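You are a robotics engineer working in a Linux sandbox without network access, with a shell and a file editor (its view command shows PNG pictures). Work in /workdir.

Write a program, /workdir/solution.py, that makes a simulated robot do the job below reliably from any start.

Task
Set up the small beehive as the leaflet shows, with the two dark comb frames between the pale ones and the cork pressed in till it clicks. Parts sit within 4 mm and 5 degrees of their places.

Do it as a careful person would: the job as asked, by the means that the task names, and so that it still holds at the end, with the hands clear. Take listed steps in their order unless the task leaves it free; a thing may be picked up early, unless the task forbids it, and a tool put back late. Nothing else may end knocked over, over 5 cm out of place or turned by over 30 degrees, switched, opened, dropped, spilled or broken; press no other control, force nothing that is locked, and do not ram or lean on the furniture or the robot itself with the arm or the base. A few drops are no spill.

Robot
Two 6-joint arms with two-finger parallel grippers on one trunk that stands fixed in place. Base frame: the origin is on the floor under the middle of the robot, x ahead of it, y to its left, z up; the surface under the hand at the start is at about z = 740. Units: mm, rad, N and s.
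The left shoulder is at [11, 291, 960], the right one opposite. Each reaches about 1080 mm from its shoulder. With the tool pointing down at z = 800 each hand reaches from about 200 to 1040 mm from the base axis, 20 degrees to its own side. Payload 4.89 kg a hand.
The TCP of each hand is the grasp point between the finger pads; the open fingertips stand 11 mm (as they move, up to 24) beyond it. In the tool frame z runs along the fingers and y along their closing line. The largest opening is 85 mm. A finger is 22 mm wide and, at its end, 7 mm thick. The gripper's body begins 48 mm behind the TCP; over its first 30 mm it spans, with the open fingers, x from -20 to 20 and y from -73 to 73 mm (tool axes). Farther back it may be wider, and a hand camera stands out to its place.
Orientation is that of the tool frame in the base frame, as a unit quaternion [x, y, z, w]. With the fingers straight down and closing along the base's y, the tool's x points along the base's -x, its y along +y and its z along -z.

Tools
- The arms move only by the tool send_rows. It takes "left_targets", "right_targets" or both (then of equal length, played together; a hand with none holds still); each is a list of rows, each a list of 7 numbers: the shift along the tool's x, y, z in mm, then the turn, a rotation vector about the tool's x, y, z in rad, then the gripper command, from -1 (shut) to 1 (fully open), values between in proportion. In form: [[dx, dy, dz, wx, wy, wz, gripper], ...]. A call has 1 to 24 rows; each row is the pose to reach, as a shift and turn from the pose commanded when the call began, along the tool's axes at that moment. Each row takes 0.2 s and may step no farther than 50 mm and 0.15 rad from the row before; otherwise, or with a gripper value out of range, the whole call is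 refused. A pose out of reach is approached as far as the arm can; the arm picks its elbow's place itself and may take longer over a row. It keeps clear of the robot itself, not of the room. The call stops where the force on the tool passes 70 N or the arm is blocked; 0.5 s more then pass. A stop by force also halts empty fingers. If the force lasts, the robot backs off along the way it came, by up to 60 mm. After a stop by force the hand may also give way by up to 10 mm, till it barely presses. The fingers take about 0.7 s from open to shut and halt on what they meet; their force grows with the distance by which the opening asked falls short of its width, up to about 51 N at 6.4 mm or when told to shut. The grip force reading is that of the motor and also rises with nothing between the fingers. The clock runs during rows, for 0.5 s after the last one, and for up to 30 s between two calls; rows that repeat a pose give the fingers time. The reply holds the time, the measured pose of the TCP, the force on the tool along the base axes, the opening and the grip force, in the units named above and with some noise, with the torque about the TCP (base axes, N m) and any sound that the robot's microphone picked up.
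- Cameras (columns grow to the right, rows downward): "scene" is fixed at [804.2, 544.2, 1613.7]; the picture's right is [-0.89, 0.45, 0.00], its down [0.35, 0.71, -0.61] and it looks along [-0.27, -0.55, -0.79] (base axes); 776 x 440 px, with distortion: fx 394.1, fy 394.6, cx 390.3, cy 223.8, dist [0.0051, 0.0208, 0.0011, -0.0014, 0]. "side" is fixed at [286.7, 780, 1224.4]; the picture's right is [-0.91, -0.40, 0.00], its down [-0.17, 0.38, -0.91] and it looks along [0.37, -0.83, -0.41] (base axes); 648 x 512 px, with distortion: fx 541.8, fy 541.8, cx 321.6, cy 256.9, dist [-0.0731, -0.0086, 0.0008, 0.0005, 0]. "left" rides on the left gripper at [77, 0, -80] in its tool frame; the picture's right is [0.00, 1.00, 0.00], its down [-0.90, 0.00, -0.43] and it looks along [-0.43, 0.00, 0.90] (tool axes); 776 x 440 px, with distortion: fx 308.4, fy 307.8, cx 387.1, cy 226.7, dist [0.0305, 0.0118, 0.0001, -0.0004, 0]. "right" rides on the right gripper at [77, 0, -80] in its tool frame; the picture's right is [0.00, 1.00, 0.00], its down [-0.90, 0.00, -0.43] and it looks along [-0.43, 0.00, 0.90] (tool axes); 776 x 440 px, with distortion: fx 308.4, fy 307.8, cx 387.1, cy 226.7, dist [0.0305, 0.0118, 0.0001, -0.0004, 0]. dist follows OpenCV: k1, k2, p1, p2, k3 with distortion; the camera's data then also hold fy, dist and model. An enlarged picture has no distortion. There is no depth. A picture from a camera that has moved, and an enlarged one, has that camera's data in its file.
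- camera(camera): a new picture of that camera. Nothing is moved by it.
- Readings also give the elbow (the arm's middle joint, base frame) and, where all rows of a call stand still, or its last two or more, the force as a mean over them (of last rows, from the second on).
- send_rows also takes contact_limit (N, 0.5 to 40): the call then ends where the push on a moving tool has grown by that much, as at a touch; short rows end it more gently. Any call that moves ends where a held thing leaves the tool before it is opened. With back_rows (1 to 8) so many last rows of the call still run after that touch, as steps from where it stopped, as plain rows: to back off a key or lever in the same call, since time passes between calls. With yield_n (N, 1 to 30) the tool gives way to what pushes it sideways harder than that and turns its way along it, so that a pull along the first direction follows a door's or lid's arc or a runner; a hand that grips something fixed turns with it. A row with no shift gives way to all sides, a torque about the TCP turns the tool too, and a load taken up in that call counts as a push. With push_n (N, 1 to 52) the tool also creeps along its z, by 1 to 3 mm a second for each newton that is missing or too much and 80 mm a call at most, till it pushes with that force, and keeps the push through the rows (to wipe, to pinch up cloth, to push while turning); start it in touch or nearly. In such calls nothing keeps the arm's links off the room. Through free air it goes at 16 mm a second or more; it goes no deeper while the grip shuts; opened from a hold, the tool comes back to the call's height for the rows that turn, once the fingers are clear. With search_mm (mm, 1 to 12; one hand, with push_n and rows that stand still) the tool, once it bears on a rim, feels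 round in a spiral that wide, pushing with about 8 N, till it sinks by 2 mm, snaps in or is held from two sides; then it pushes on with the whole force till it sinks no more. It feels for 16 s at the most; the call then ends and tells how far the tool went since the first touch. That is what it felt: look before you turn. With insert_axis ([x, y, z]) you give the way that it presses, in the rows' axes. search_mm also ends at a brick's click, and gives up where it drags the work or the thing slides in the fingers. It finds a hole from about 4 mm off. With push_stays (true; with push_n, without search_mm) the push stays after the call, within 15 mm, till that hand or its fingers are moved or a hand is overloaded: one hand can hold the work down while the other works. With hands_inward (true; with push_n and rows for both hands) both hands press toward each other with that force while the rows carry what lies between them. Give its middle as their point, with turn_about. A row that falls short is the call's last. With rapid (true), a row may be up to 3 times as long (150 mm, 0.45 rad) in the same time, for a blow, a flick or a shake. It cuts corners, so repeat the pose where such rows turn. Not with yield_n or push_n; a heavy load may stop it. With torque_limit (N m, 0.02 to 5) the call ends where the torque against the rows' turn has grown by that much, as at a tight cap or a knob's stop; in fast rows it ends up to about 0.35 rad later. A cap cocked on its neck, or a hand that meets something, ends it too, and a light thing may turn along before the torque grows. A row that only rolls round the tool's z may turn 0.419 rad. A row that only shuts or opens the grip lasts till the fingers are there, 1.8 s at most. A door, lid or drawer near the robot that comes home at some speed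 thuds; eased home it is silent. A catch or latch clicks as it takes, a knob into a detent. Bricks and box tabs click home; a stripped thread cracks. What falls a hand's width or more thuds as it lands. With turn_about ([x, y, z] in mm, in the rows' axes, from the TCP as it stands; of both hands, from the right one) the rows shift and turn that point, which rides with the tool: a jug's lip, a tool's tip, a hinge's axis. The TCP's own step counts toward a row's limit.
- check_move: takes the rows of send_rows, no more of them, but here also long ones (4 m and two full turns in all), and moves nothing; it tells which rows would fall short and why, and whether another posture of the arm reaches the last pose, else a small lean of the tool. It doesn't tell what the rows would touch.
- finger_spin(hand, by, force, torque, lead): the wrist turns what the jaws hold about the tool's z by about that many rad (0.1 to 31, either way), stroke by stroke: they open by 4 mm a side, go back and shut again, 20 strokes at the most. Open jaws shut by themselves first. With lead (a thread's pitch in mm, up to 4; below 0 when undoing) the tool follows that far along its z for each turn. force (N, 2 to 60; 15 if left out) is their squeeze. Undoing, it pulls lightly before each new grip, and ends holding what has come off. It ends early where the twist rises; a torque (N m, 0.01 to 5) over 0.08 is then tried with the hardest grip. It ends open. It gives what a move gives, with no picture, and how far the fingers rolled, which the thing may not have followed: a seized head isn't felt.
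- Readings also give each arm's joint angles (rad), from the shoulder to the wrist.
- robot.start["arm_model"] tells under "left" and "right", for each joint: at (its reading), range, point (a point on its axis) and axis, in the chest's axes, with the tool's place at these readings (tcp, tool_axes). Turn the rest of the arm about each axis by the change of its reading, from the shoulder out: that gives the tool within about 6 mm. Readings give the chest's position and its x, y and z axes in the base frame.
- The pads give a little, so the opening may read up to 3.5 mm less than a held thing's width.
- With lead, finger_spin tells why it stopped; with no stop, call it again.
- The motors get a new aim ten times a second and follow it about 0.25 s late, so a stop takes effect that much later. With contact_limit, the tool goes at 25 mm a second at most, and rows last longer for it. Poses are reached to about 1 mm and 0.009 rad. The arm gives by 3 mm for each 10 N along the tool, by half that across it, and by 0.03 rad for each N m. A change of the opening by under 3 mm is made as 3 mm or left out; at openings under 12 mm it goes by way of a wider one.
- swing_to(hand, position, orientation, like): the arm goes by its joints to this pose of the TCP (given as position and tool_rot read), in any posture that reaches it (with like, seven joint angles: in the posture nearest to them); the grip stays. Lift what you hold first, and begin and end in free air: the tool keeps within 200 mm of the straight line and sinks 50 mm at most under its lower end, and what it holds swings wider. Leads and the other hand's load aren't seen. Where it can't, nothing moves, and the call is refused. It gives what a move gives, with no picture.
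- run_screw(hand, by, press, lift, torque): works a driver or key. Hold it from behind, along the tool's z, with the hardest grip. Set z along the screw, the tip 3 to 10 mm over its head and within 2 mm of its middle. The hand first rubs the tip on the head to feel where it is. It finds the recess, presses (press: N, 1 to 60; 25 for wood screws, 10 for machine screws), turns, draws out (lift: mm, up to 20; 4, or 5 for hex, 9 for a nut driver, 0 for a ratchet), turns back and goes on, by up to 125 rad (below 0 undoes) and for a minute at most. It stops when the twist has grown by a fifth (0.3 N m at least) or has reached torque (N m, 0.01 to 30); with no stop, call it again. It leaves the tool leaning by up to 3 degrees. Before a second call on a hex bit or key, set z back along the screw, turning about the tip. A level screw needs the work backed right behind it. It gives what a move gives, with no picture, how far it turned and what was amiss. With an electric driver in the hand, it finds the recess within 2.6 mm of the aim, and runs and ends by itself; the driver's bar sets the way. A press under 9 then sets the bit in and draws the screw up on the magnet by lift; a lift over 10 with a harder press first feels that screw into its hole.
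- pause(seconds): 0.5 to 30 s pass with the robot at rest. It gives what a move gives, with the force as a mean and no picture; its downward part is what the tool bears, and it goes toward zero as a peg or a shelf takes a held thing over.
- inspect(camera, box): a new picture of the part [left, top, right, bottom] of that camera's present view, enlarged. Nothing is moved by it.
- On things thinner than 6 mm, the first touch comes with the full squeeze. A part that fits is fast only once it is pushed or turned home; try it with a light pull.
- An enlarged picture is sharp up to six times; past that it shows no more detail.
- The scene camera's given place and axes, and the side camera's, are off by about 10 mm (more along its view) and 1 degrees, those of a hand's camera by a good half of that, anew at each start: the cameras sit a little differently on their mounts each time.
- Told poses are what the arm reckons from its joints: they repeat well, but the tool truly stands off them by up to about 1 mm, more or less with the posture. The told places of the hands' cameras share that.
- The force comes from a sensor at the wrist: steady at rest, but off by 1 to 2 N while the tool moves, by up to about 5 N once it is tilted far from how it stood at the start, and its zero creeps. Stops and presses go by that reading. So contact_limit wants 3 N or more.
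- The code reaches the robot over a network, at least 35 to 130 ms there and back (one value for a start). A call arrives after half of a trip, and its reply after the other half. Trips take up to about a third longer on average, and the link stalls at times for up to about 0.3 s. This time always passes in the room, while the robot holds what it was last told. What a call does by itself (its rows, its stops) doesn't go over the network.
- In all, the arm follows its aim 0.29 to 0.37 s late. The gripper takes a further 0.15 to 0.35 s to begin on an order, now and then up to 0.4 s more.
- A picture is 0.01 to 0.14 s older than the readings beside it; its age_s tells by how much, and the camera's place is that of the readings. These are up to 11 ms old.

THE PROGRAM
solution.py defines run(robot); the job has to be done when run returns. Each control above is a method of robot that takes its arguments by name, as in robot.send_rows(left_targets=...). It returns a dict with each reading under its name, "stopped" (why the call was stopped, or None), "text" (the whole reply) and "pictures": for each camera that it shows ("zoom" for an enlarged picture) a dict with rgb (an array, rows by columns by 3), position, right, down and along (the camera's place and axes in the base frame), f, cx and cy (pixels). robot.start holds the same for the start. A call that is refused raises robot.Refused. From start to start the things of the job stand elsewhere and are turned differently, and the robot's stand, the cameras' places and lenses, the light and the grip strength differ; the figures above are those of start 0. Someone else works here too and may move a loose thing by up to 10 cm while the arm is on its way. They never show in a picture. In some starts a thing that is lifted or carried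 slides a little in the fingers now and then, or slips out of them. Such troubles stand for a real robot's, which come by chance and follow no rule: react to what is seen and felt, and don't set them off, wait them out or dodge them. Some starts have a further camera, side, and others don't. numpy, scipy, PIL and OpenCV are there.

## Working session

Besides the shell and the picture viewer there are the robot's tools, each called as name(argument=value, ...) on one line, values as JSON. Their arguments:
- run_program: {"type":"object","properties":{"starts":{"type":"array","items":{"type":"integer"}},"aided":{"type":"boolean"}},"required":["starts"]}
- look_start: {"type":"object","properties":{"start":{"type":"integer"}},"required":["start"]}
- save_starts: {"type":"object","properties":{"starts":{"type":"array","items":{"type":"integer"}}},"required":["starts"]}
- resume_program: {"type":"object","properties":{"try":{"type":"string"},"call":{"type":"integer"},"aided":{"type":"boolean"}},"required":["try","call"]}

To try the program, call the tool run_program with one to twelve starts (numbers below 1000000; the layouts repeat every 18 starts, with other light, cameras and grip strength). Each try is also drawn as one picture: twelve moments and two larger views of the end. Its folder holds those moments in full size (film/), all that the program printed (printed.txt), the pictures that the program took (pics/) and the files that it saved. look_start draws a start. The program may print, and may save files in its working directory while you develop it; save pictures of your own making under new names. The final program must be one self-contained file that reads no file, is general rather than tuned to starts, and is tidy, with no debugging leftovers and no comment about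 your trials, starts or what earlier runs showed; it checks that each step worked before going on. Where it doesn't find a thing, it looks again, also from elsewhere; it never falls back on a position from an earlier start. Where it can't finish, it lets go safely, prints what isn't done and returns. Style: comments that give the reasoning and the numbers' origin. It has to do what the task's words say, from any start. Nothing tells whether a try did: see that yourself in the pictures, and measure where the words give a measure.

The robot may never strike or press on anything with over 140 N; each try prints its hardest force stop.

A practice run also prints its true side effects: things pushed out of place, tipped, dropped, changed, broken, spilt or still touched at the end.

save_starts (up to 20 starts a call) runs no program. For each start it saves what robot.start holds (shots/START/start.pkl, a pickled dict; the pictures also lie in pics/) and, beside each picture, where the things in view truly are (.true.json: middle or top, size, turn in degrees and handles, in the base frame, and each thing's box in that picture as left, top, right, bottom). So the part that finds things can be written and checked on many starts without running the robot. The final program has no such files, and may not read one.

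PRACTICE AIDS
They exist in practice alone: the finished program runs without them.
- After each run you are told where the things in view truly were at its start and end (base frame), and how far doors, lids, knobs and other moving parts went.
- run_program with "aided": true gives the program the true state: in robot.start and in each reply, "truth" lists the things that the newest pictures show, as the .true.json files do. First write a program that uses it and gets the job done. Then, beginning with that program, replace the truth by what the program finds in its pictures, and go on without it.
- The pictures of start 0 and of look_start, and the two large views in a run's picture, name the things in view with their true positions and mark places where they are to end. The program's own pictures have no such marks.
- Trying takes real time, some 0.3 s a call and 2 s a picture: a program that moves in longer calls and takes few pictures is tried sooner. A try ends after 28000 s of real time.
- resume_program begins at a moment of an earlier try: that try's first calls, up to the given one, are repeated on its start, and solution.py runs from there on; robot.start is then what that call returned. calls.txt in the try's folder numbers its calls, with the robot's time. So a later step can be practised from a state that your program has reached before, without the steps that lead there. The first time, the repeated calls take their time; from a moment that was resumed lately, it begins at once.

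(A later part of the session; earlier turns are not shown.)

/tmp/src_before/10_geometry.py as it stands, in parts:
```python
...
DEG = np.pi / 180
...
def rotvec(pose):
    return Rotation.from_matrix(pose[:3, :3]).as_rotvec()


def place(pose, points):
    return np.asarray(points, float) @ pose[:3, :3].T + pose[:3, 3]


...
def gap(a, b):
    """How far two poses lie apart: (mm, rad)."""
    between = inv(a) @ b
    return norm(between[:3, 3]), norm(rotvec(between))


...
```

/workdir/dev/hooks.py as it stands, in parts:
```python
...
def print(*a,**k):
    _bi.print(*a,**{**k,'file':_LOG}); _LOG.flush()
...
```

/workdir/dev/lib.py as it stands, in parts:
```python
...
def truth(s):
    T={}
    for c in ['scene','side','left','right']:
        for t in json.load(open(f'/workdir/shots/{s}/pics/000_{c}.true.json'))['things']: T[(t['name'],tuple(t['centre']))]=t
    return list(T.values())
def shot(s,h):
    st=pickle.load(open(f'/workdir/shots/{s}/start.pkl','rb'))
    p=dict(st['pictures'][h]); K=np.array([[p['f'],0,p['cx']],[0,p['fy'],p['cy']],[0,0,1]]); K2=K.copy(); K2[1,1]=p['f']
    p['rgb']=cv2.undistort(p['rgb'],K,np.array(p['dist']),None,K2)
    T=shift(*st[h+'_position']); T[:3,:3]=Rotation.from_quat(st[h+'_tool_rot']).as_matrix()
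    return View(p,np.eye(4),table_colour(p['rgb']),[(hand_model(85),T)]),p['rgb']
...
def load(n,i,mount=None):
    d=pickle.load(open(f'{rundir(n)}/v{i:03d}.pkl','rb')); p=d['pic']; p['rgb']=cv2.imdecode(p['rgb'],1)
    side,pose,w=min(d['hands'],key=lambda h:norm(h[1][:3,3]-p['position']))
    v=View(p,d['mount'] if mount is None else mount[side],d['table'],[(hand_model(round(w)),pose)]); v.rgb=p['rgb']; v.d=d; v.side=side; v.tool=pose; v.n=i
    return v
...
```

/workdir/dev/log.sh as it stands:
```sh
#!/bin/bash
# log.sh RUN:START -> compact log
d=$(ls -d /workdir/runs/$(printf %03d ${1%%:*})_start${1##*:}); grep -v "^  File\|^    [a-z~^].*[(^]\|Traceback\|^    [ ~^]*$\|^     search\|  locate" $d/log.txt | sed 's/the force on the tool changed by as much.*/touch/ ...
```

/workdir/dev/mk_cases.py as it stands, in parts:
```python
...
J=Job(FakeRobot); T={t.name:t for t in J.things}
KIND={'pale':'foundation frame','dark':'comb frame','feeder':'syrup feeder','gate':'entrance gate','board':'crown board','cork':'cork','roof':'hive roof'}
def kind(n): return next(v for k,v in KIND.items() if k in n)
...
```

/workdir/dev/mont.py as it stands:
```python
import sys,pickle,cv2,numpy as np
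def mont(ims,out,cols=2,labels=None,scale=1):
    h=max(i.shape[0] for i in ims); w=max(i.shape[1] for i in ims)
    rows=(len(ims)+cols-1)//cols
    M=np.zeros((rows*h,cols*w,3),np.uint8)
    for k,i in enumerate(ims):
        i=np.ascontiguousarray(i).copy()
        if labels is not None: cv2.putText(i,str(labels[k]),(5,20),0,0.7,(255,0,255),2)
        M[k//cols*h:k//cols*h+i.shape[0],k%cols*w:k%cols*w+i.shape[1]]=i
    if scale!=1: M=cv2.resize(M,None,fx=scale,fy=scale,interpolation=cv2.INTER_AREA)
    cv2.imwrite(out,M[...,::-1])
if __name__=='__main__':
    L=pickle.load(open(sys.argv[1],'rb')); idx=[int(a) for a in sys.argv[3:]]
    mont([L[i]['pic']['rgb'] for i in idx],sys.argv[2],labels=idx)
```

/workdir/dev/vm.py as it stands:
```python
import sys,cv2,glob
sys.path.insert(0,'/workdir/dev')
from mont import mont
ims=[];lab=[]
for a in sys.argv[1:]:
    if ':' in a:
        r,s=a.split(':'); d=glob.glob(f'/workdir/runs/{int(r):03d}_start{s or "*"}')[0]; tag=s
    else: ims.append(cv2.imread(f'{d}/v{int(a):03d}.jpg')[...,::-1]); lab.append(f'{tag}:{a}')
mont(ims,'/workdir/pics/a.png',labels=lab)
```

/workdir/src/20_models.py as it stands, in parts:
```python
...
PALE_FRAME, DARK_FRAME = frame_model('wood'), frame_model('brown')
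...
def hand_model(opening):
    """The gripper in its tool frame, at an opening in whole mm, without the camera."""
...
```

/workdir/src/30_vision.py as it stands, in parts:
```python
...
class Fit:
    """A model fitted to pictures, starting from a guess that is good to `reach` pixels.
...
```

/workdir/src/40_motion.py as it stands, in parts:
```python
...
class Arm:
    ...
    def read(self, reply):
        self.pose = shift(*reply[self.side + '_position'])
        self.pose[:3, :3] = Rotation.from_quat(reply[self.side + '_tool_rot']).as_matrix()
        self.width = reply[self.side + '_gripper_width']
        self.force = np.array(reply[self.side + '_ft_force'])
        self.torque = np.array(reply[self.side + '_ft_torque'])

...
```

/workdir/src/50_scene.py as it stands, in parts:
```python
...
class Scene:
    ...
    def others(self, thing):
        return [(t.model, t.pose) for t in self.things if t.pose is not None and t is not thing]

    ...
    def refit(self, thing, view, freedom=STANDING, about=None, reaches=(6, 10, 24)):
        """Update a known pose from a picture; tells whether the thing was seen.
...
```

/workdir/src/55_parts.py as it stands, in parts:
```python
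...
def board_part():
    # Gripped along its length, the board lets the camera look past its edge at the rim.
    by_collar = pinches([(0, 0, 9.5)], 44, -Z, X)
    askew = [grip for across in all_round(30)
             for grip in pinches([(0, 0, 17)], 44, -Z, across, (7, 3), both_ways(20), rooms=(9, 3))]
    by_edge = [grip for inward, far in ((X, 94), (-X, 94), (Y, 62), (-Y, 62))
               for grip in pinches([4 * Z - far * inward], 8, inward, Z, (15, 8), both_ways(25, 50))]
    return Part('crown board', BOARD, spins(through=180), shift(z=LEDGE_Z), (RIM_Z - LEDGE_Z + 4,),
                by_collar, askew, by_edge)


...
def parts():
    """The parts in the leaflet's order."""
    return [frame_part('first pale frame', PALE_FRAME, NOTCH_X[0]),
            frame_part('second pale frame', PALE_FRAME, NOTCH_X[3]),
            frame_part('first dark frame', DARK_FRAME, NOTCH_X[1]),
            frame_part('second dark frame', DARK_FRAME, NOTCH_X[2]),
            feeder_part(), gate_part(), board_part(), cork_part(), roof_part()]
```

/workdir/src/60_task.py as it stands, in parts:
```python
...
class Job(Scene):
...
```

```bash
cd /workdir && dev/log.sh 29:2 170 | awk '/TEST DROP second dark/{n++} n' | grep -v "\] go \|FALLEN q0.[0-4]" | sed -n 8,60p; python3 dev/vm.py 29:2 72 74 75 76 81 84
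```

```text
   plan second dark frame ('right', 'first', '(0.0,-26.8,-4.8 h90.0 t35.0,0.0)', 19, 37, np.float64(0.22), 'lean', 37, 'room', np.float64(15.2))
[218 t455] close_in right second dark frame 
[218 t455] approach right second dark frame  
     v74 FALLEN q0.91 n128 c0.64 moved 1.0mm 0.5deg (727.9,-129.4,834.6 h-87.1 t9.6,-175.0)
     #224 right {'cl': 6} rows 7 asked [ 0.06  0.   27.98] at [754.4, -130.8, 838.5] F [1.5, -0.4, 2.0] T [-0.02, 0.34, 0.07] w 37.3   
     v76 FALLEN q0.55 n21 c0.16 moved 7.1mm 19.8deg (767.4,-136.8,1011.9 h-88.5 t16.7,-85.9)
     grasp [ 24.76  -0.09 -11.1 ] axis tilt [32.77 -0.16] width 20.0  vs seat [-70.62 140.41 229.77] [116.44 116.82 -14.58]
Setback: the second dark frame does not sit in the fingers as it did.
[227 t482] recover second dark frame
[228 t485] put_back right
     #231 right {} rows 7 asked [  0.11  -0.16 154.47] at [661.2, 157.3, 895.8] F [0.3, 0.3, 0.7] T [-0.05, 0.06, 0.01] w 0.0 STOP stopped in row 7 (right hand): the held
Setback: the second dark frame slipped out of the fingers.
[231 t491] recover second dark frame
[234 t497] find_again second dark frame
[241 t511] locate_anyhow second dark frame  
   ANYHOW [77, 78, 79] q0.86 c0.86 a1.9 [523. 160. 784.] tilt 180 ('comb frame', array([-0.7, -0. , -1.8]), 180)
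   ANYHOW [80, 81, 82] q0.86 c0.76 a1.6 [524. 160. 785.] tilt 180 ('comb frame', array([-0.4,  0.3, -1. ]), 180)
[247 t526] fetch second dark frame
   plan second dark frame ('left', 'first', '(0.0,8.2,-4.8 h90.0 t35.0,0.0)', 19, 37, np.float64(0.0), 'lean', 35, 'room', np.float64(32.2))
[247 t526] close_in left second dark frame 
[247 t526] approach left second dark frame  
     v83 FALLEN q0.82 n171 c0.82 moved 1.1mm 0.1deg (523.5,159.4,831.6 h-93.9 t-12.2,-179.1)
     v84 FALLEN q0.78 n142 c0.71 moved 0.3mm 0.2deg (523.3,159.4,831.8 h-94.0 t-12.4,-179.3)
     #253 left {'cl': 6} rows 7 asked [ 0.17  0.11 27.98] at [515.1, 159.7, 837.0] F [-1.3, -1.1, 0.3] T [0.18, -0.16, 0.13] w 37.3   
     #255 left {} rows 4 asked [-28.62  -0.27 -41.2 ] at [515.0, 159.8, 887.1] F [-1.0, -1.0, 0.0] T [0.16, -0.15, 0.1] w 0.0 STOP stopped in row 4 (left hand): the held 
Setback: the second dark frame slipped out of the fingers.
FAILED second dark frame
```

View /workdir/pics/a.png

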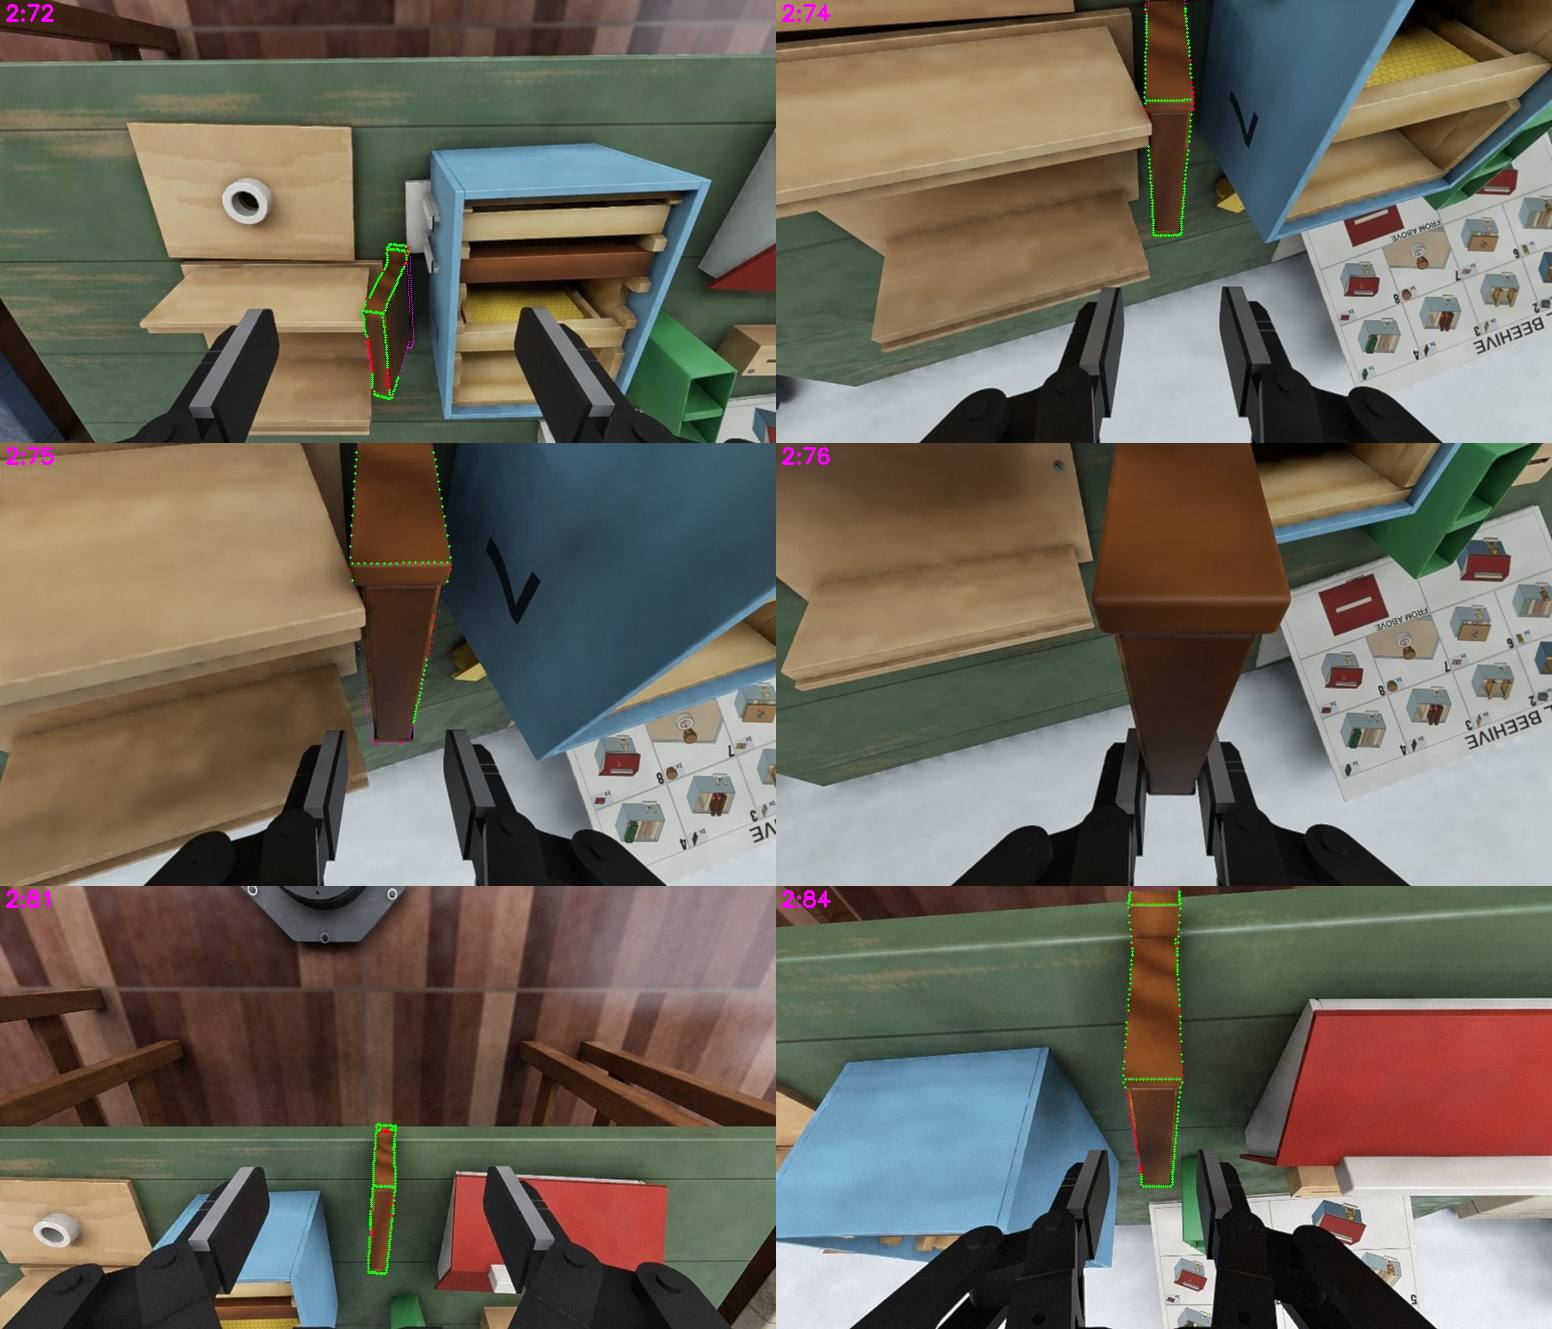

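```bash
cd /workdir && dev/log.sh 29:4 175 | awk '/TEST DROP first dark/{n++} /TEST DROP second dark/{n=0} n' | grep -v "\] go \|FRAME q" | sed -n 12,75p | sed 's/axis tilt//; s/left\|right//'
```

```text
     v53 FALLEN q0.99 n131 c0.87 moved 1.1mm 0.2deg (762.0,-262.9,751.2 h90.9 t0.8,-0.2)
     #153  {'cl': 6} rows 8 asked [ 0.11  0.12 28.19] at [761.3, -264.5, 848.8] F [-0.1, -0.3, 0.2] T [0.03, 0.01, 0.04] w 40.0   
     grasp [  0.66   0.83 100.19]  [-0.36 -0.42] width 22.0
[156 t340] put_in 
[156 t340] bring 
     grasp [  3.67   0.7  100.82]  [-2.23 -0.35] width 22.0  vs seat [  0.03   2.96 142.11] [ 1.68 -0.05  0.39]
     v55 BOX q0.82 n194 c0.77 moved 0.3mm 0.1deg (613.1,48.0,739.8 h28.3 t-0.1,-0.2)
     v55 BOX q0.82 n194 c0.77 moved 0.3mm 0.0deg (613.1,48.0,739.8 h28.3 t-0.1,-0.2)
     v55 BOX q0.82 n194 c0.77 moved 0.3mm 0.0deg (613.1,48.0,739.8 h28.3 t-0.1,-0.2)
     v55 BOX q0.82 n195 c0.77 moved 0.3mm 0.0deg (613.1,48.0,739.8 h28.3 t-0.1,-0.2)
[160 t348] lower  112.0 27.0
[160 t348] line_up  112.0 [0 0]
     grasp [  4.19   0.56 101.28]  [-2.45 -0.2 ] width 22.0  vs seat [ -0.92   0.23 112.17] [ 0.15  0.28 -0.14]
     v56 BOX q0.88 n204 c0.82 moved 0.2mm 0.0deg (613.1,47.9,739.6 h28.3 t-0.1,-0.2)
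     #163  {'cl': 5} rows 24 asked [ 3.18  0.69 77.93] at [574.6, 28.1, 895.3] F [-0.8, 0.4, 0.1] T [-0.07, -0.09, 0.04] w 22.0   
     #164  {'cl': 5} rows 5 asked [0.47 0.02 7.09] at [575.3, 27.5, 888.1] F [-0.4, 0.1, -0.8] T [-0.02, -0.05, 0.05] w 22.0   
   lowered first dark frame 27.3
[164 t358] lower  27.0 0
[164 t358] line_up  27.0 [0 0]
     grasp [ 2.43  0.23 98.58]  [-1.49 -0.3 ] width 22.0  vs seat [ 0.04 -1.49 30.12] [-1.13 -0.41 -0.1 ]
     v57 BOX q0.85 n165 c0.67 moved 0.3mm 0.2deg (612.9,48.0,739.7 h28.3 t0.1,-0.3)
     grasp [-0.96 -0.06 96.3 ]  [ 0.41 -0.1 ] width 22.0  vs seat [ 0.02 -3.14 29.28] [-1.8   0.15 -0.12]
     v58 BOX q0.85 n165 c0.67 moved 0.3mm 0.1deg (612.8,47.8,739.9 h28.3 t0.1,-0.4)
     grasp [-7.72 -0.39 92.3 ]  [4.85 0.16] width 22.0  vs seat [-0.54 -7.36 30.59] [-4.59  0.22 -0.16]
     v59 BOX q0.81 n159 c0.63 moved 0.3mm 0.0deg (612.8,48.0,739.6 h28.3 t0.1,-0.5)
     #171  {'cl': 5} rows 19 asked [-0.73  0.01 34.85] at [573.7, 27.7, 861.4] F [0.2, -0.5, 0.2] T [0.08, 0.07, 0.02] w 22.0 STOP stopped in row 12 (right hand): touch
[171 t366] line_up  27.0 [0 0]
     grasp [-9.29 -0.45 91.35]  [6.07 0.09] width 22.0  vs seat [-0.42 -1.5  27.5 ] [-1.25  0.04 -0.21]
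     v60 BOX q0.86 n120 c0.58 moved 1.3mm 0.4deg (613.0,46.7,739.6 h28.7 t0.1,-0.6)
     grasp [-7.84 -0.34 93.17]  [ 4.99 -0.32] width 22.0  vs seat [ 0.33  0.79 26.03] [ 0.78 -0.32  0.13]
     v61 BOX q0.88 n121 c0.59 moved 1.6mm 0.5deg (614.0,45.4,739.5 h29.2 t0.2,-0.6)
     #176  {'cl': 5} rows 18 asked [-0.86  0.4  29.84] at [573.7, 25.2, 872.6] F [-0.1, 0.4, -1.0] T [0.07, -0.05, 0.0] w 21.7 STOP stopped in row 7 (right hand): touch
[176 t372] line_up  27.0 [0 1]
     grasp [-7.22 -0.29 93.4 ]  [ 4.6  -0.05] width 21.7  vs seat [ 0.4  -0.02 27.07] [0.71 0.2  0.31]
     v62 BOX q0.86 n121 c0.59 moved 0.6mm 0.2deg (613.8,44.9,739.7 h29.3 t0.2,-0.6)
     #179  {'cl': 5} rows 19 asked [-2.12  0.04 30.62] at [574.2, 24.6, 862.7] F [-0.4, 0.6, -0.5] T [-0.05, -0.07, 0.01] w 21.7 STOP stopped in row 11 (right hand): touc
[179 t376] line_up  27.0 [ 0 -1]
     grasp [-8.83 -0.79 92.49]  [5.61 0.37] width 21.7  vs seat [-0.02 -0.67 28.21] [-0.98  0.46  0.19]
     v63 BOX q0.83 n140 c0.60 moved 0.6mm 0.2deg (613.4,44.5,739.5 h29.5 t0.2,-0.7)
     grasp [-8.24 -1.3  92.26]  [5.63 0.67] width 21.7  vs seat [-0.87 -0.72 27.72] [-0.42  0.56 -0.02]
     v64 BOX q0.83 n117 c0.57 moved 0.4mm 0.1deg (613.6,44.2,739.4 h29.6 t0.2,-0.7)
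     grasp [-8.94 -2.05 91.58]  [6.2  1.12] width 21.7  vs seat [-1.1  -1.22 28.03] [-0.79  0.83  0.04]
     v65 BOX q0.88 n123 c0.60 moved 0.6mm 0.1deg (613.8,43.6,739.5 h29.7 t0.3,-0.7)
     #186  {'cl': 5} rows 19 asked [-2.16 -0.19 31.58] at [575.5, 21.5, 863.9] F [0.2, -0.3, 0.1] T [0.07, 0.03, 0.01] w 21.7 STOP stopped in row 11 (right hand): touch
[186 t385] line_up  27.0 [1 0]
     grasp [-10.32  -2.46  91.01]  [7.12 1.48] width 22.0  vs seat [-0.47 -0.76 27.73] [-0.36  0.23  0.08]
     v66 BOX q0.47 n63 c0.31 moved 1.8mm 0.3deg (613.5,41.9,739.8 h30.0 t0.2,-0.8)
     grasp [-10.76  -3.1   90.72]  [7.42 1.86] width 22.0  vs seat [-1.57 -2.26 27.46] [-0.67  0.35 -0.12]
     v67 BOX q0.82 n84 c0.50 moved 0.6mm 0.1deg (613.9,41.4,739.6 h29.9 t0.2,-0.8)
     grasp [-5.85 -3.71 94.85]  [3.88 1.91] width 22.0  vs seat [-1.15  3.89 24.15] [ 3.31 -0.05 -0.08]
     v68 BOX q0.88 n89 c0.53 moved 0.7mm 0.2deg (614.1,40.8,739.6 h30.0 t0.3,-0.8)
     #193  {'cl': 5} rows 19 asked [-1.75 -0.44 27.53] at [575.4, 19.8, 862.5] F [-0.6, -0.5, 1.5] T [0.1, -0.02, 0.04] w 22.0 STOP stopped in row 13 (right hand): touch
[193 t394] line_up  27.0 [-1  0]
     grasp [-7.71 -3.4  94.37]  [5.12 1.92] width 22.0  vs seat [ 1.53 -1.8  27.76] [-1.15  0.12  0.44]
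     v69 BOX q0.86 n140 c0.61 moved 1.3mm 0.2deg (613.4,39.8,739.5 h30.2 t0.3,-0.8)
     grasp [-6.38 -3.16 95.53]  [4.03 1.77] width 22.0  vs seat [ 1.1   0.96 25.72] [ 0.66  0.28 -0.28]
     v70 BOX q0.84 n114 c0.55 moved 0.3mm 0.0deg (613.2,39.8,739.3 h30.2 t0.3,-0.8)
     #198  {'cl': 5} rows 18 asked [-2.45 -1.03 29.96] at [572.7, 17.3, 878.1] F [-1.0, 0.1, 1.0] T [-0.09, -0.19, 0.01] w 22.0 STOP stopped in row 5 (right hand): touch
Setback: the first dark frame catches 24 mm above its seat.
[198 t400] recover first dark frame
[203 t412] check_seated  first dark frame
     v72 BOX q1.00 n190 c0.95 moved 0.8mm 0.4deg (613.5,40.6,739.5 h30.0 t0.3,-0.5)
     v73 BOX q1.00 n190 c0.95 moved 0.9mm 0.2deg (613.0,40.7,740.3 h29.9 t0.2,-0.2)
[206 t414] put_in 
```

```bash
cd /workdir && cat > /tmp/t.py <<'E'
exec(open('/workdir/dev/lib.py').read())
ims=[]
for i in range(54,72):
    v=load('29:4',i); tr=[t for t in v.d['truth'] if t['name']=='comb frame']; T=v.d['poses']['first dark frame']; m=place(T,DARK_FRAME.middle)
    t=min(tr,key=lambda t:norm(t['centre']-m),default=None)
    print(i,'true in tool',t and place(inv(v.tool),t['centre']),'tilt',t and t.get('tilt'),'believed before',place(inv(v.tool),m),round(np.arccos(T[2,2])/DEG,1))
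E
python3 /tmp/t.py; python3 dev/vm.py 29:4 56 57 58 59
```

```text
54 true in tool [-0.38 -0.93 52.  ] tilt 0 believed before [ 0.02  0.31 52.7 ] 0.8
55 true in tool [ 1.02 -0.84 51.9 ] tilt 1 believed before [ 0.37  0.5  54.19] 0.0
56 true in tool [ 0.89 -1.13 52.22] tilt 2 believed before [ 1.88  0.42 54.85] 0.3
57 true in tool [ 0.65 -0.47 52.22] tilt 2 believed before [ 2.22  0.4  55.32] 0.2
58 true in tool [ 0.94 -0.96 52.  ] tilt 2 believed before [ 1.24 -0.   52.6 ] 0.3
59 true in tool [ 0.36 -0.43 51.51] tilt 1 believed before [-0.63 -0.14 50.3 ] 0.4
60 true in tool [ 0.78 -0.3  51.86] tilt 5 believed before [-3.82 -0.26 46.46] 0.6
61 true in tool [ 1.04 -0.5  52.09] tilt 6 believed before [-4.42 -0.38 45.61] 0.7
62 true in tool [ 0.17 -0.64 51.97] tilt 5 believed before [-3.83 -0.59 47.35] 0.7
63 true in tool [-0.21 -0.07 52.47] tilt 4 believed before [-3.52 -0.33 47.55] 0.7
64 true in tool [ 0.65 -0.16 51.59] tilt 4 believed before [-4.32 -0.49 46.71] 1.0
65 true in tool [ 0.1  -0.56 52.16] tilt 5 believed before [-3.72 -0.76 46.48] 1.1
66 true in tool [ 0.25 -0.08 51.71] tilt 5 believed before [-3.97 -1.15 45.86] 0.9
67 true in tool [-0.18 -0.64 52.37] tilt 5 believed before [-4.6  -1.27 45.38] 0.8
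68 true in tool [-0.38 -0.7  52.39] tilt 5 believed before [-4.81 -1.61 45.13] 0.7
69 true in tool [-0.53 -0.24 52.5 ] tilt 2 believed before [-2.73 -2.18 48.98] 1.0
70 true in tool [-0.96 -0.45 51.4 ] tilt 3 believed before [-3.59 -1.86 48.58] 1.3
71 true in tool [-576.24 -443.8   -97.95] tilt 2 believed before [-576.43 -441.72  -98.68] 4.2
```

View /workdir/pics/a.png

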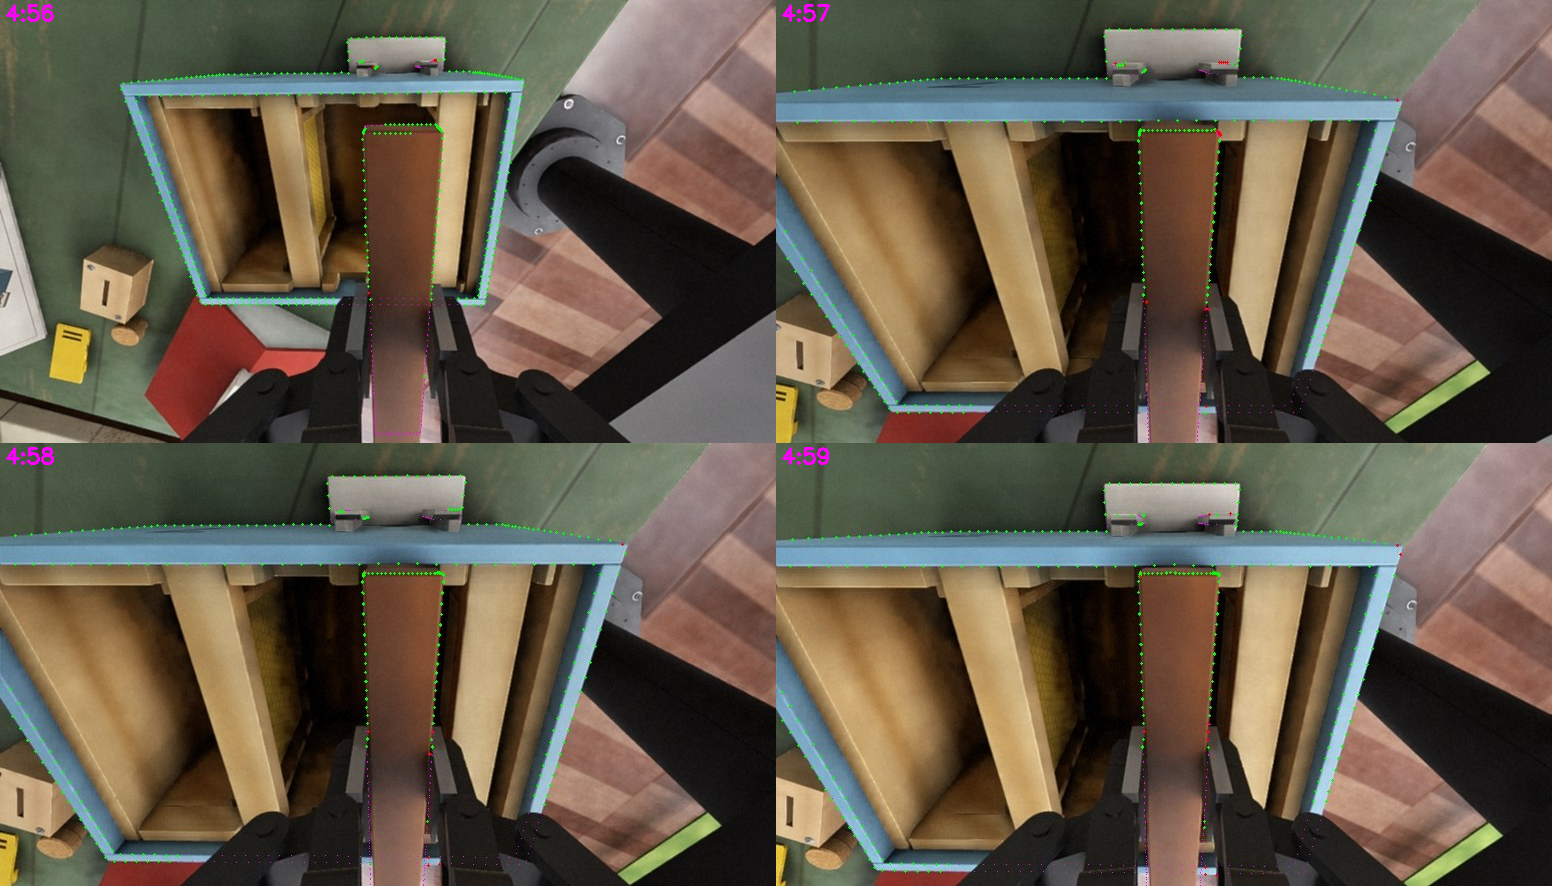

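```bash
cd /workdir && cat dev/slides.py; python3 - <<'E'
import pickle,glob
d=pickle.load(open('/workdir/runs/029_start4/v060.pkl','rb'))
print([t for t in d['truth'] if 'comb' in t['name']][:1])
for r in sorted(glob.glob('/workdir/runs/0*_start*')):
    f=sorted(glob.glob(r+'/v*.pkl'))
    if len(f)>25:
        d=pickle.load(open(f[20],'rb'))
        if d.get('truth'): print(r.split('/')[-1],len(f),end='; ')
E
df -h /workdir | tail -1
```

```text
import sys,re,glob
for r in sys.argv[1:]:
  for d in sorted(glob.glob(f'/workdir/runs/{int(r):03d}_start*')):
    print('\n==',d.split('/')[-1],end='')
    for l in open(d+'/log.txt'):
        m=re.match(r'\[\d+ t(\d+)\] fetch (.*)',l)
        if m: print('\n  ',m[1],m[2],end=': '); z0=None
        m=re.match(r'   plan \w+ \((.*?),(.*?),(\S+) ',l)
        if m: z0=float(m[3])
        if 'hand_over' in l: print('HAND',end=' '); z0=None
        m=re.match(r'     grasp \[(.*?)\] axis tilt \[(.*?)\]',l)
        if m:
            g=[float(x) for x in m[1].split()]; t=[float(x) for x in m[2].split()]
            if z0 is None or abs(g[2]-z0)>20: z0=g[2]
            print(f'{g[2]-z0:.1f}',end=' ' if abs(t[0])<2 else f'({t[0]:.0f}°) ')
        if l.startswith('Setback'): print('<'+l[9:].strip()+'>',end=' ')
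print()
[{'name': 'comb frame', 'centre': [577.0, 23.0, 827.0], 'size': [22.0, 144.0, 92.0], 'yaw': 28.0, 'tilt': 5, 'foot_top_z': [775.0, 879.0]}]
007_start8 31; 009_start1 37; 009_start13 48; 009_start14 46; 009_start8 52; 012_start8 32; 014_start0 90; 014_start12 86; 014_start13 59; 014_start14 106; 016_start18 28; 016_start20 87; 016_start21 90; 016_start22 26; 016_start23 30; 016_start25 90; 016_start26 94; 016_start28 34; 016_start29 69; 018_start0 43; 018_start15 47; 018_start4 43; 018_start8 59; 019_start13 79; 019_start15 110; 019_start3 44; 019_start9 510; 020_start31 92; 020_start33 152; 020_start34 99; 020_start35 99; 022_start1 100; 022_start15 106; 022_start5 83; 026_start102 62; 027_start102 43; 029_start2 85; 029_start3 87; 029_start4 107; 029_start6 84; /dev/vda        252G  6.7G   75G   9% /
```

```bash
cd /workdir && cat > dev/holds.py <<'E'
"""Collect the pictures taken while a part is held with a plain grip, with the truth."""
exec(open('/workdir/dev/lib.py').read())
P={p.name:p for p in parts()}
TN={'first pale frame':'foundation frame','second pale frame':'foundation frame','first dark frame':'comb frame','second dark frame':'comb frame','feeder':'syrup feeder','gate':'entrance gate','crown board':'crown board','cork':'cork','roof':'hive roof'}
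holds=[]
for r in sorted(glob.glob('/workdir/runs/0*_start*')):
    if int(r.split('/')[-1][:3])<14: continue
    key=r.split('/')[-1].replace('_start',':'); last=None
    for f in sorted(glob.glob(r+'/v*.pkl')):
        d=pickle.load(open(f,'rb')); i=int(f[-7:-4])
        if not d.get('truth') or 'poses' not in d: break
        side,tool,w=min(d['hands'],key=lambda h:norm(h[1][:3,3]-d['pic']['position'])); now=None
        for n,T in d['poses'].items():
            if n in P and T is not None and abs(w-P[n].grips[0].width)<1.2:
                g=min(P[n].grips,key=lambda g:gap(T@g.pose,tool)[0]+50*gap(T@g.pose,tool)[1]); e=gap(T@g.pose,tool)
                t=min([t for t in d['truth'] if t['name']==TN[n]],key=lambda t:norm(t['centre']-place(T,P[n].model.middle)),default=None)
                if e[0]<20 and e[1]<0.3 and t and norm(t['centre']-place(T,P[n].model.middle))<20:
                    now=(n,side)
                    if now!=last: holds.append(dict(run=key,name=n,grasp=inv(tool)@T,nominal=inv(g.pose),views=[]))
                    holds[-1]['views'].append((i,place(inv(tool),t['centre']),t['tilt'],np.arccos(-tool[2,2].clip(-1,1))/DEG))
        last=now
pickle.dump(holds,open('/workdir/dev/holds.pkl','wb')); print(len(holds),sum(len(h['views']) for h in holds))
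for h in holds:
    c0=place(h['nominal'],P[h['name']].model.middle); D=np.array([v[1]-c0 for v in h['views']]); dt=[round(v[2]-v[3]+(12 if h['name']=='gate' else 0)) for v in h['views']]
    if abs(D[:,[0,2]]-(0,-1)).max()>3 or max(map(abs,dt))>2: print(h['run'],h['name'][:11],' '.join(f'({a:.0f},{c:.0f}|{t})' for (a,b,c),t in list(zip(D,dt))[:7]))
E
python3 dev/holds.py
```

```text
190 609
014:0 first pale  (0,9|0) (1,9|0) (0,10|0) (-0,10|0)
014:0 second pale (-1,8|-1) (-1,7|0) (-1,8|0) (-0,7|0)
014:0 first dark  (1,8|0) (1,7|0) (0,8|0) (1,8|0)
014:0 second dark (1,8|0) (1,13|0) (1,13|0) (1,13|0)
014:0 gate (1,3|-1) (-0,3|0) (0,3|0)
014:0 cork (-1,8|0) (-1,8|0) (-0,8|0)
014:0 roof (0,5|0) (0,5|0) (1,5|0)
014:12 first pale  (-0,10|0) (-0,10|0) (-0,10|0) (-0,10|0)
014:12 second pale (0,9|0) (0,9|-1) (0,9|0) (1,8|0)
014:12 first dark  (-0,8|0) (0,8|0) (0,8|0) (-0,7|0)
014:12 second dark (0,8|0) (1,7|0) (1,7|0) (1,7|0)
014:12 gate (0,2|0) (0,2|0) (1,2|2)
014:12 crown board (0,-0|-1) (-0,1|0) (1,0|0) (1,0|3) (0,1|-3)
014:12 roof (0,5|0) (0,6|0) (0,5|0)
014:13 first pale  (-2,11|0) (-2,11|0) (-2,11|0) (-1,11|-1)
014:13 second pale (-1,8|0) (-1,14|0) (-0,14|0)
014:13 first dark  (-1,7|-1) (-2,7|-1) (-1,7|0) (-2,7|0)
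014:13 second dark (0,8|0) (0,7|0) (-0,7|0) (1,8|0)
014:14 first pale  (1,10|0) (-0,10|0) (1,10|0) (0,10|0)
014:14 second pale (0,8|0) (0,9|0) (0,9|0) (0,9|0)
014:14 first dark  (1,7|0) (0,7|0) (0,7|0) (0,7|0)
014:14 second dark (1,14|0)
016:21 second pale (-1,1|0) (-2,4|0) (-1,3|0) (-1,4|0)
016:21 roof (-0,2|0) (1,1|0) (1,2|0)
016:22 first pale  (-1,3|1) (-0,3|1) (-1,3|1) (-0,3|1)
016:22 second pale (-1,1|0) (-1,6|0) (-1,4|0) (-1,5|0) (-1,5|0)
016:25 crown board (-1,-0|0) (0,-1|0) (-0,-1|0) (0,-2|3) (-0,-1|-3)
016:25 cork (1,2|0) (0,2|0) (-0,2|0) (-0,2|-1)
016:26 crown board (-0,1|0) (0,0|0) (-0,0|0) (0,0|2) (-1,0|-3)
016:27 first pale  (-3,2|0) (-3,2|0) (-2,2|0) (-3,2|-1) (-2,2|-1)
016:28 first pale  (1,5|0)
019:13 second pale (-3,1|0)
019:9 second pale (-3,2|0)
019:9 first dark  (3,-7|-1) (3,-7|0) (3,-7|0) (2,-6|-1)
019:9 gate (-2,2|0) (0,1|0) (0,1|0)
020:31 cork (-0,1|0) (-0,2|0) (-0,1|0)
020:33 first pale  (1,1|0) (0,7|0) (1,6|0) (1,7|0)
022:1 cork (-1,2|-6) (-0,1|-1) (-1,1|-3) (-1,1|-5)
022:15 crown board (0,-0|0) (-0,-1|0) (-1,-0|0) (0,-0|3) (-0,-0|-3)
022:15 cork (0,-0|-8) (1,-0|-5) (-0,0|-6)
029:2 first pale  (-0,3|0)
029:2 first dark  (1,5|0) (0,8|0) (-0,8|0) (-0,8|0)
029:4 first pale  (-0,4|-1) (0,11|0) (-1,11|0)
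029:4 second pale (-2,3|-1) (-1,3|0) (-0,2|0) (-1,3|0)
029:4 first dark  (-0,-0|0) (1,-0|0) (1,-0|0) (1,-0|0) (1,-0|1) (0,-1|0) (1,-0|0)
029:4 first dark  (-2,4|-1) (-1,4|0) (-2,4|0) (-1,4|1)
029:6 second pale (-3,1|-2) (-3,2|1) (-3,1|1) (-3,1|1) (-3,1|1)
029:6 first dark  (-1,-1|-1) (-1,5|-1) (-1,5|0) (-1,5|0) (-0,6|0)
029:6 second dark (-1,-0|3) (-1,-1|1) (-0,-0|0) (-1,-0|1) (-1,-0|1)
```

```bash
cd /workdir && cat > dev/t_held.py <<'E'
exec(open('/workdir/dev/lib.py').read())
holds=[h for h in pickle.load(open('/workdir/dev/holds.pkl','rb')) if sys.argv[1] in h['name'] and int(h['run'][:3])>=16]
J=Job(FakeRobot); arm=J.arms[0]; N={t.name:t for t in J.things}
def old(freedom):
    def f(part,v): return J.refit(part,v,freedom,arm.pose)
    return f
def single(freedom,reaches=(4,)):
    def f(part,v):
        fit=max((Fit([v],part.model,part.pose,freedom,arm.pose,J.others(part),r) for r in reaches),key=lambda f:f.quality); part.pose=fit.pose; return fit.quality>.45
    return f
V=eval(sys.argv[2]); R={k:[] for k in V}
for h in holds:
    part=N[h['name']]; G={k:h['grasp'] for k in V}
    for i,c,tilt,lean in h['views']:
        v=load(h['run'],i); arm.pose=v.tool; v.near=[(hand_model(max(0,round(w)-2)),p) for _,p,w in v.d['hands']]
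        for n,T in v.d['poses'].items(): N[n].pose=T
        for k,f in V.items():
            part.pose=v.tool@G[k]; ok=f(part,v); G[k]=inv(v.tool)@part.pose
            R[k].append([*(place(G[k],part.model.middle)-c),rotvec(G[k]@inv(h['grasp']))[1]/DEG,ok,h['run'],i])
for k,r in R.items():
    E=np.array([x[:4] for x in r],float); med=np.median(E,0); A=abs(E-med)
    print(k,len(r),'unseen',sum(not x[4] for x in r),'median',med,'p90',np.percentile(A,90,0),'max',A.max(0),'worst z',[r[j][5:] for j in np.argsort(-A[:,2])[:4]])
E
OMP_NUM_THREADS=1 timeout 570 python3 dev/t_held.py frame "dict(now=old(IN_HAND),stiff=old(np.array([8,.7,8,.006,.004,.01])),stiff2=old(np.array([8,.7,8,.003,.002,.01])),s1=single(np.array([3,.7,4,.004,.003,.01])),s2=single(np.array([3,.7,4,.004,.003,.01]),(4,6)))"
```

```text
now 298 unseen 0 median [0.3  0.25 0.83 0.34] p90 [1.38 1.33 1.59 1.62] max [5.51 2.57 8.07 7.77] worst z [['029:4', 67], ['029:4', 66], ['029:4', 65], ['029:4', 60]]
stiff 298 unseen 0 median [0.22 0.27 0.8  0.23] p90 [1.12 1.28 1.39 0.91] max [3.42 3.39 3.66 1.82] worst z [['029:4', 74], ['016:27', 14], ['029:6', 78], ['016:25', 30]]
stiff2 298 unseen 0 median [0.11 0.15 0.71 0.11] p90 [1.21 1.23 1.43 0.38] max [3.73 2.9  3.47 1.07] worst z [['016:27', 14], ['029:6', 78], ['029:4', 77], ['029:6', 79]]
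s1 298 unseen 0 median [0.17 0.19 0.74 0.16] p90 [1.15 1.19 1.42 0.62] max [4.69 3.39 4.19 1.46] worst z [['029:4', 77], ['029:4', 76], ['029:4', 74], ['029:6', 78]]
s2 298 unseen 0 median [0.17 0.15 0.74 0.18] p90 [1.18 1.17 1.41 0.68] max [4.71 2.93 3.44 1.46] worst z [['016:27', 14], ['029:6', 78], ['029:6', 79], ['016:25', 30]]
```

```bash
cd /workdir && for p in feeder gate cork roof; do echo $p; OMP_NUM_THREADS=1 timeout 280 python3 dev/t_held.py $p "dict(now=old(IN_HAND),stiff=old(np.array([8,.7,8,.006,.006,.01])))"; done
```

```text
feeder
now 48 unseen 0 median [0.02 0.08 0.46 0.05] p90 [0.91 1.08 0.75 0.37] max [1.47 1.24 1.31 0.67] worst z [['016:29', 46], ['016:29', 47], ['020:35', 48], ['026:102', 12]]
stiff 48 unseen 0 median [0.01 0.07 0.45 0.05] p90 [0.91 1.08 0.78 0.36] max [1.47 1.24 1.18 0.57] worst z [['016:29', 47], ['016:29', 46], ['020:35', 48], ['026:102', 12]]
gate
now 36 unseen 0 median [ 0.31  0.07 -0.15  0.08] p90 [1.27 1.17 1.01 0.64] max [1.58 2.15 1.85 0.81] worst z [['022:15', 48], ['027:102', 18], ['016:20', 57], ['016:25', 61]]
stiff 36 unseen 0 median [ 0.3   0.06 -0.15  0.08] p90 [1.21 1.18 0.89 0.59] max [1.46 2.16 1.8  0.68] worst z [['022:15', 48], ['016:20', 57], ['027:102', 18], ['016:26', 65]]
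cork
now 50 unseen 0 median [ 0.59 -0.27 -0.51 -0.38] p90 [1.02 0.83 0.86 3.26] max [1.42 1.9  1.01 7.82] worst z [['016:25', 77], ['022:1', 78], ['022:15', 85], ['020:34', 88]]
stiff 50 unseen 0 median [ 0.66 -0.29 -0.52 -0.33] p90 [1.   0.8  0.85 1.48] max [1.35 1.92 1.   3.73] worst z [['016:25', 77], ['022:1', 78], ['020:34', 88], ['016:25', 79]]
roof
now 36 unseen 0 median [-0.26  0.12 -0.85  0.04] p90 [0.77 0.78 0.7  0.16] max [1.19 1.09 1.   0.28] worst z [['016:21', 87], ['016:20', 86], ['016:25', 87], ['022:1', 85]]
stiff 36 unseen 0 median [-0.26  0.11 -0.85  0.04] p90 [0.78 0.78 0.7  0.16] max [1.19 1.1  1.   0.28] worst z [['016:21', 87], ['016:20', 86], ['016:25', 87], ['022:1', 85]]
```

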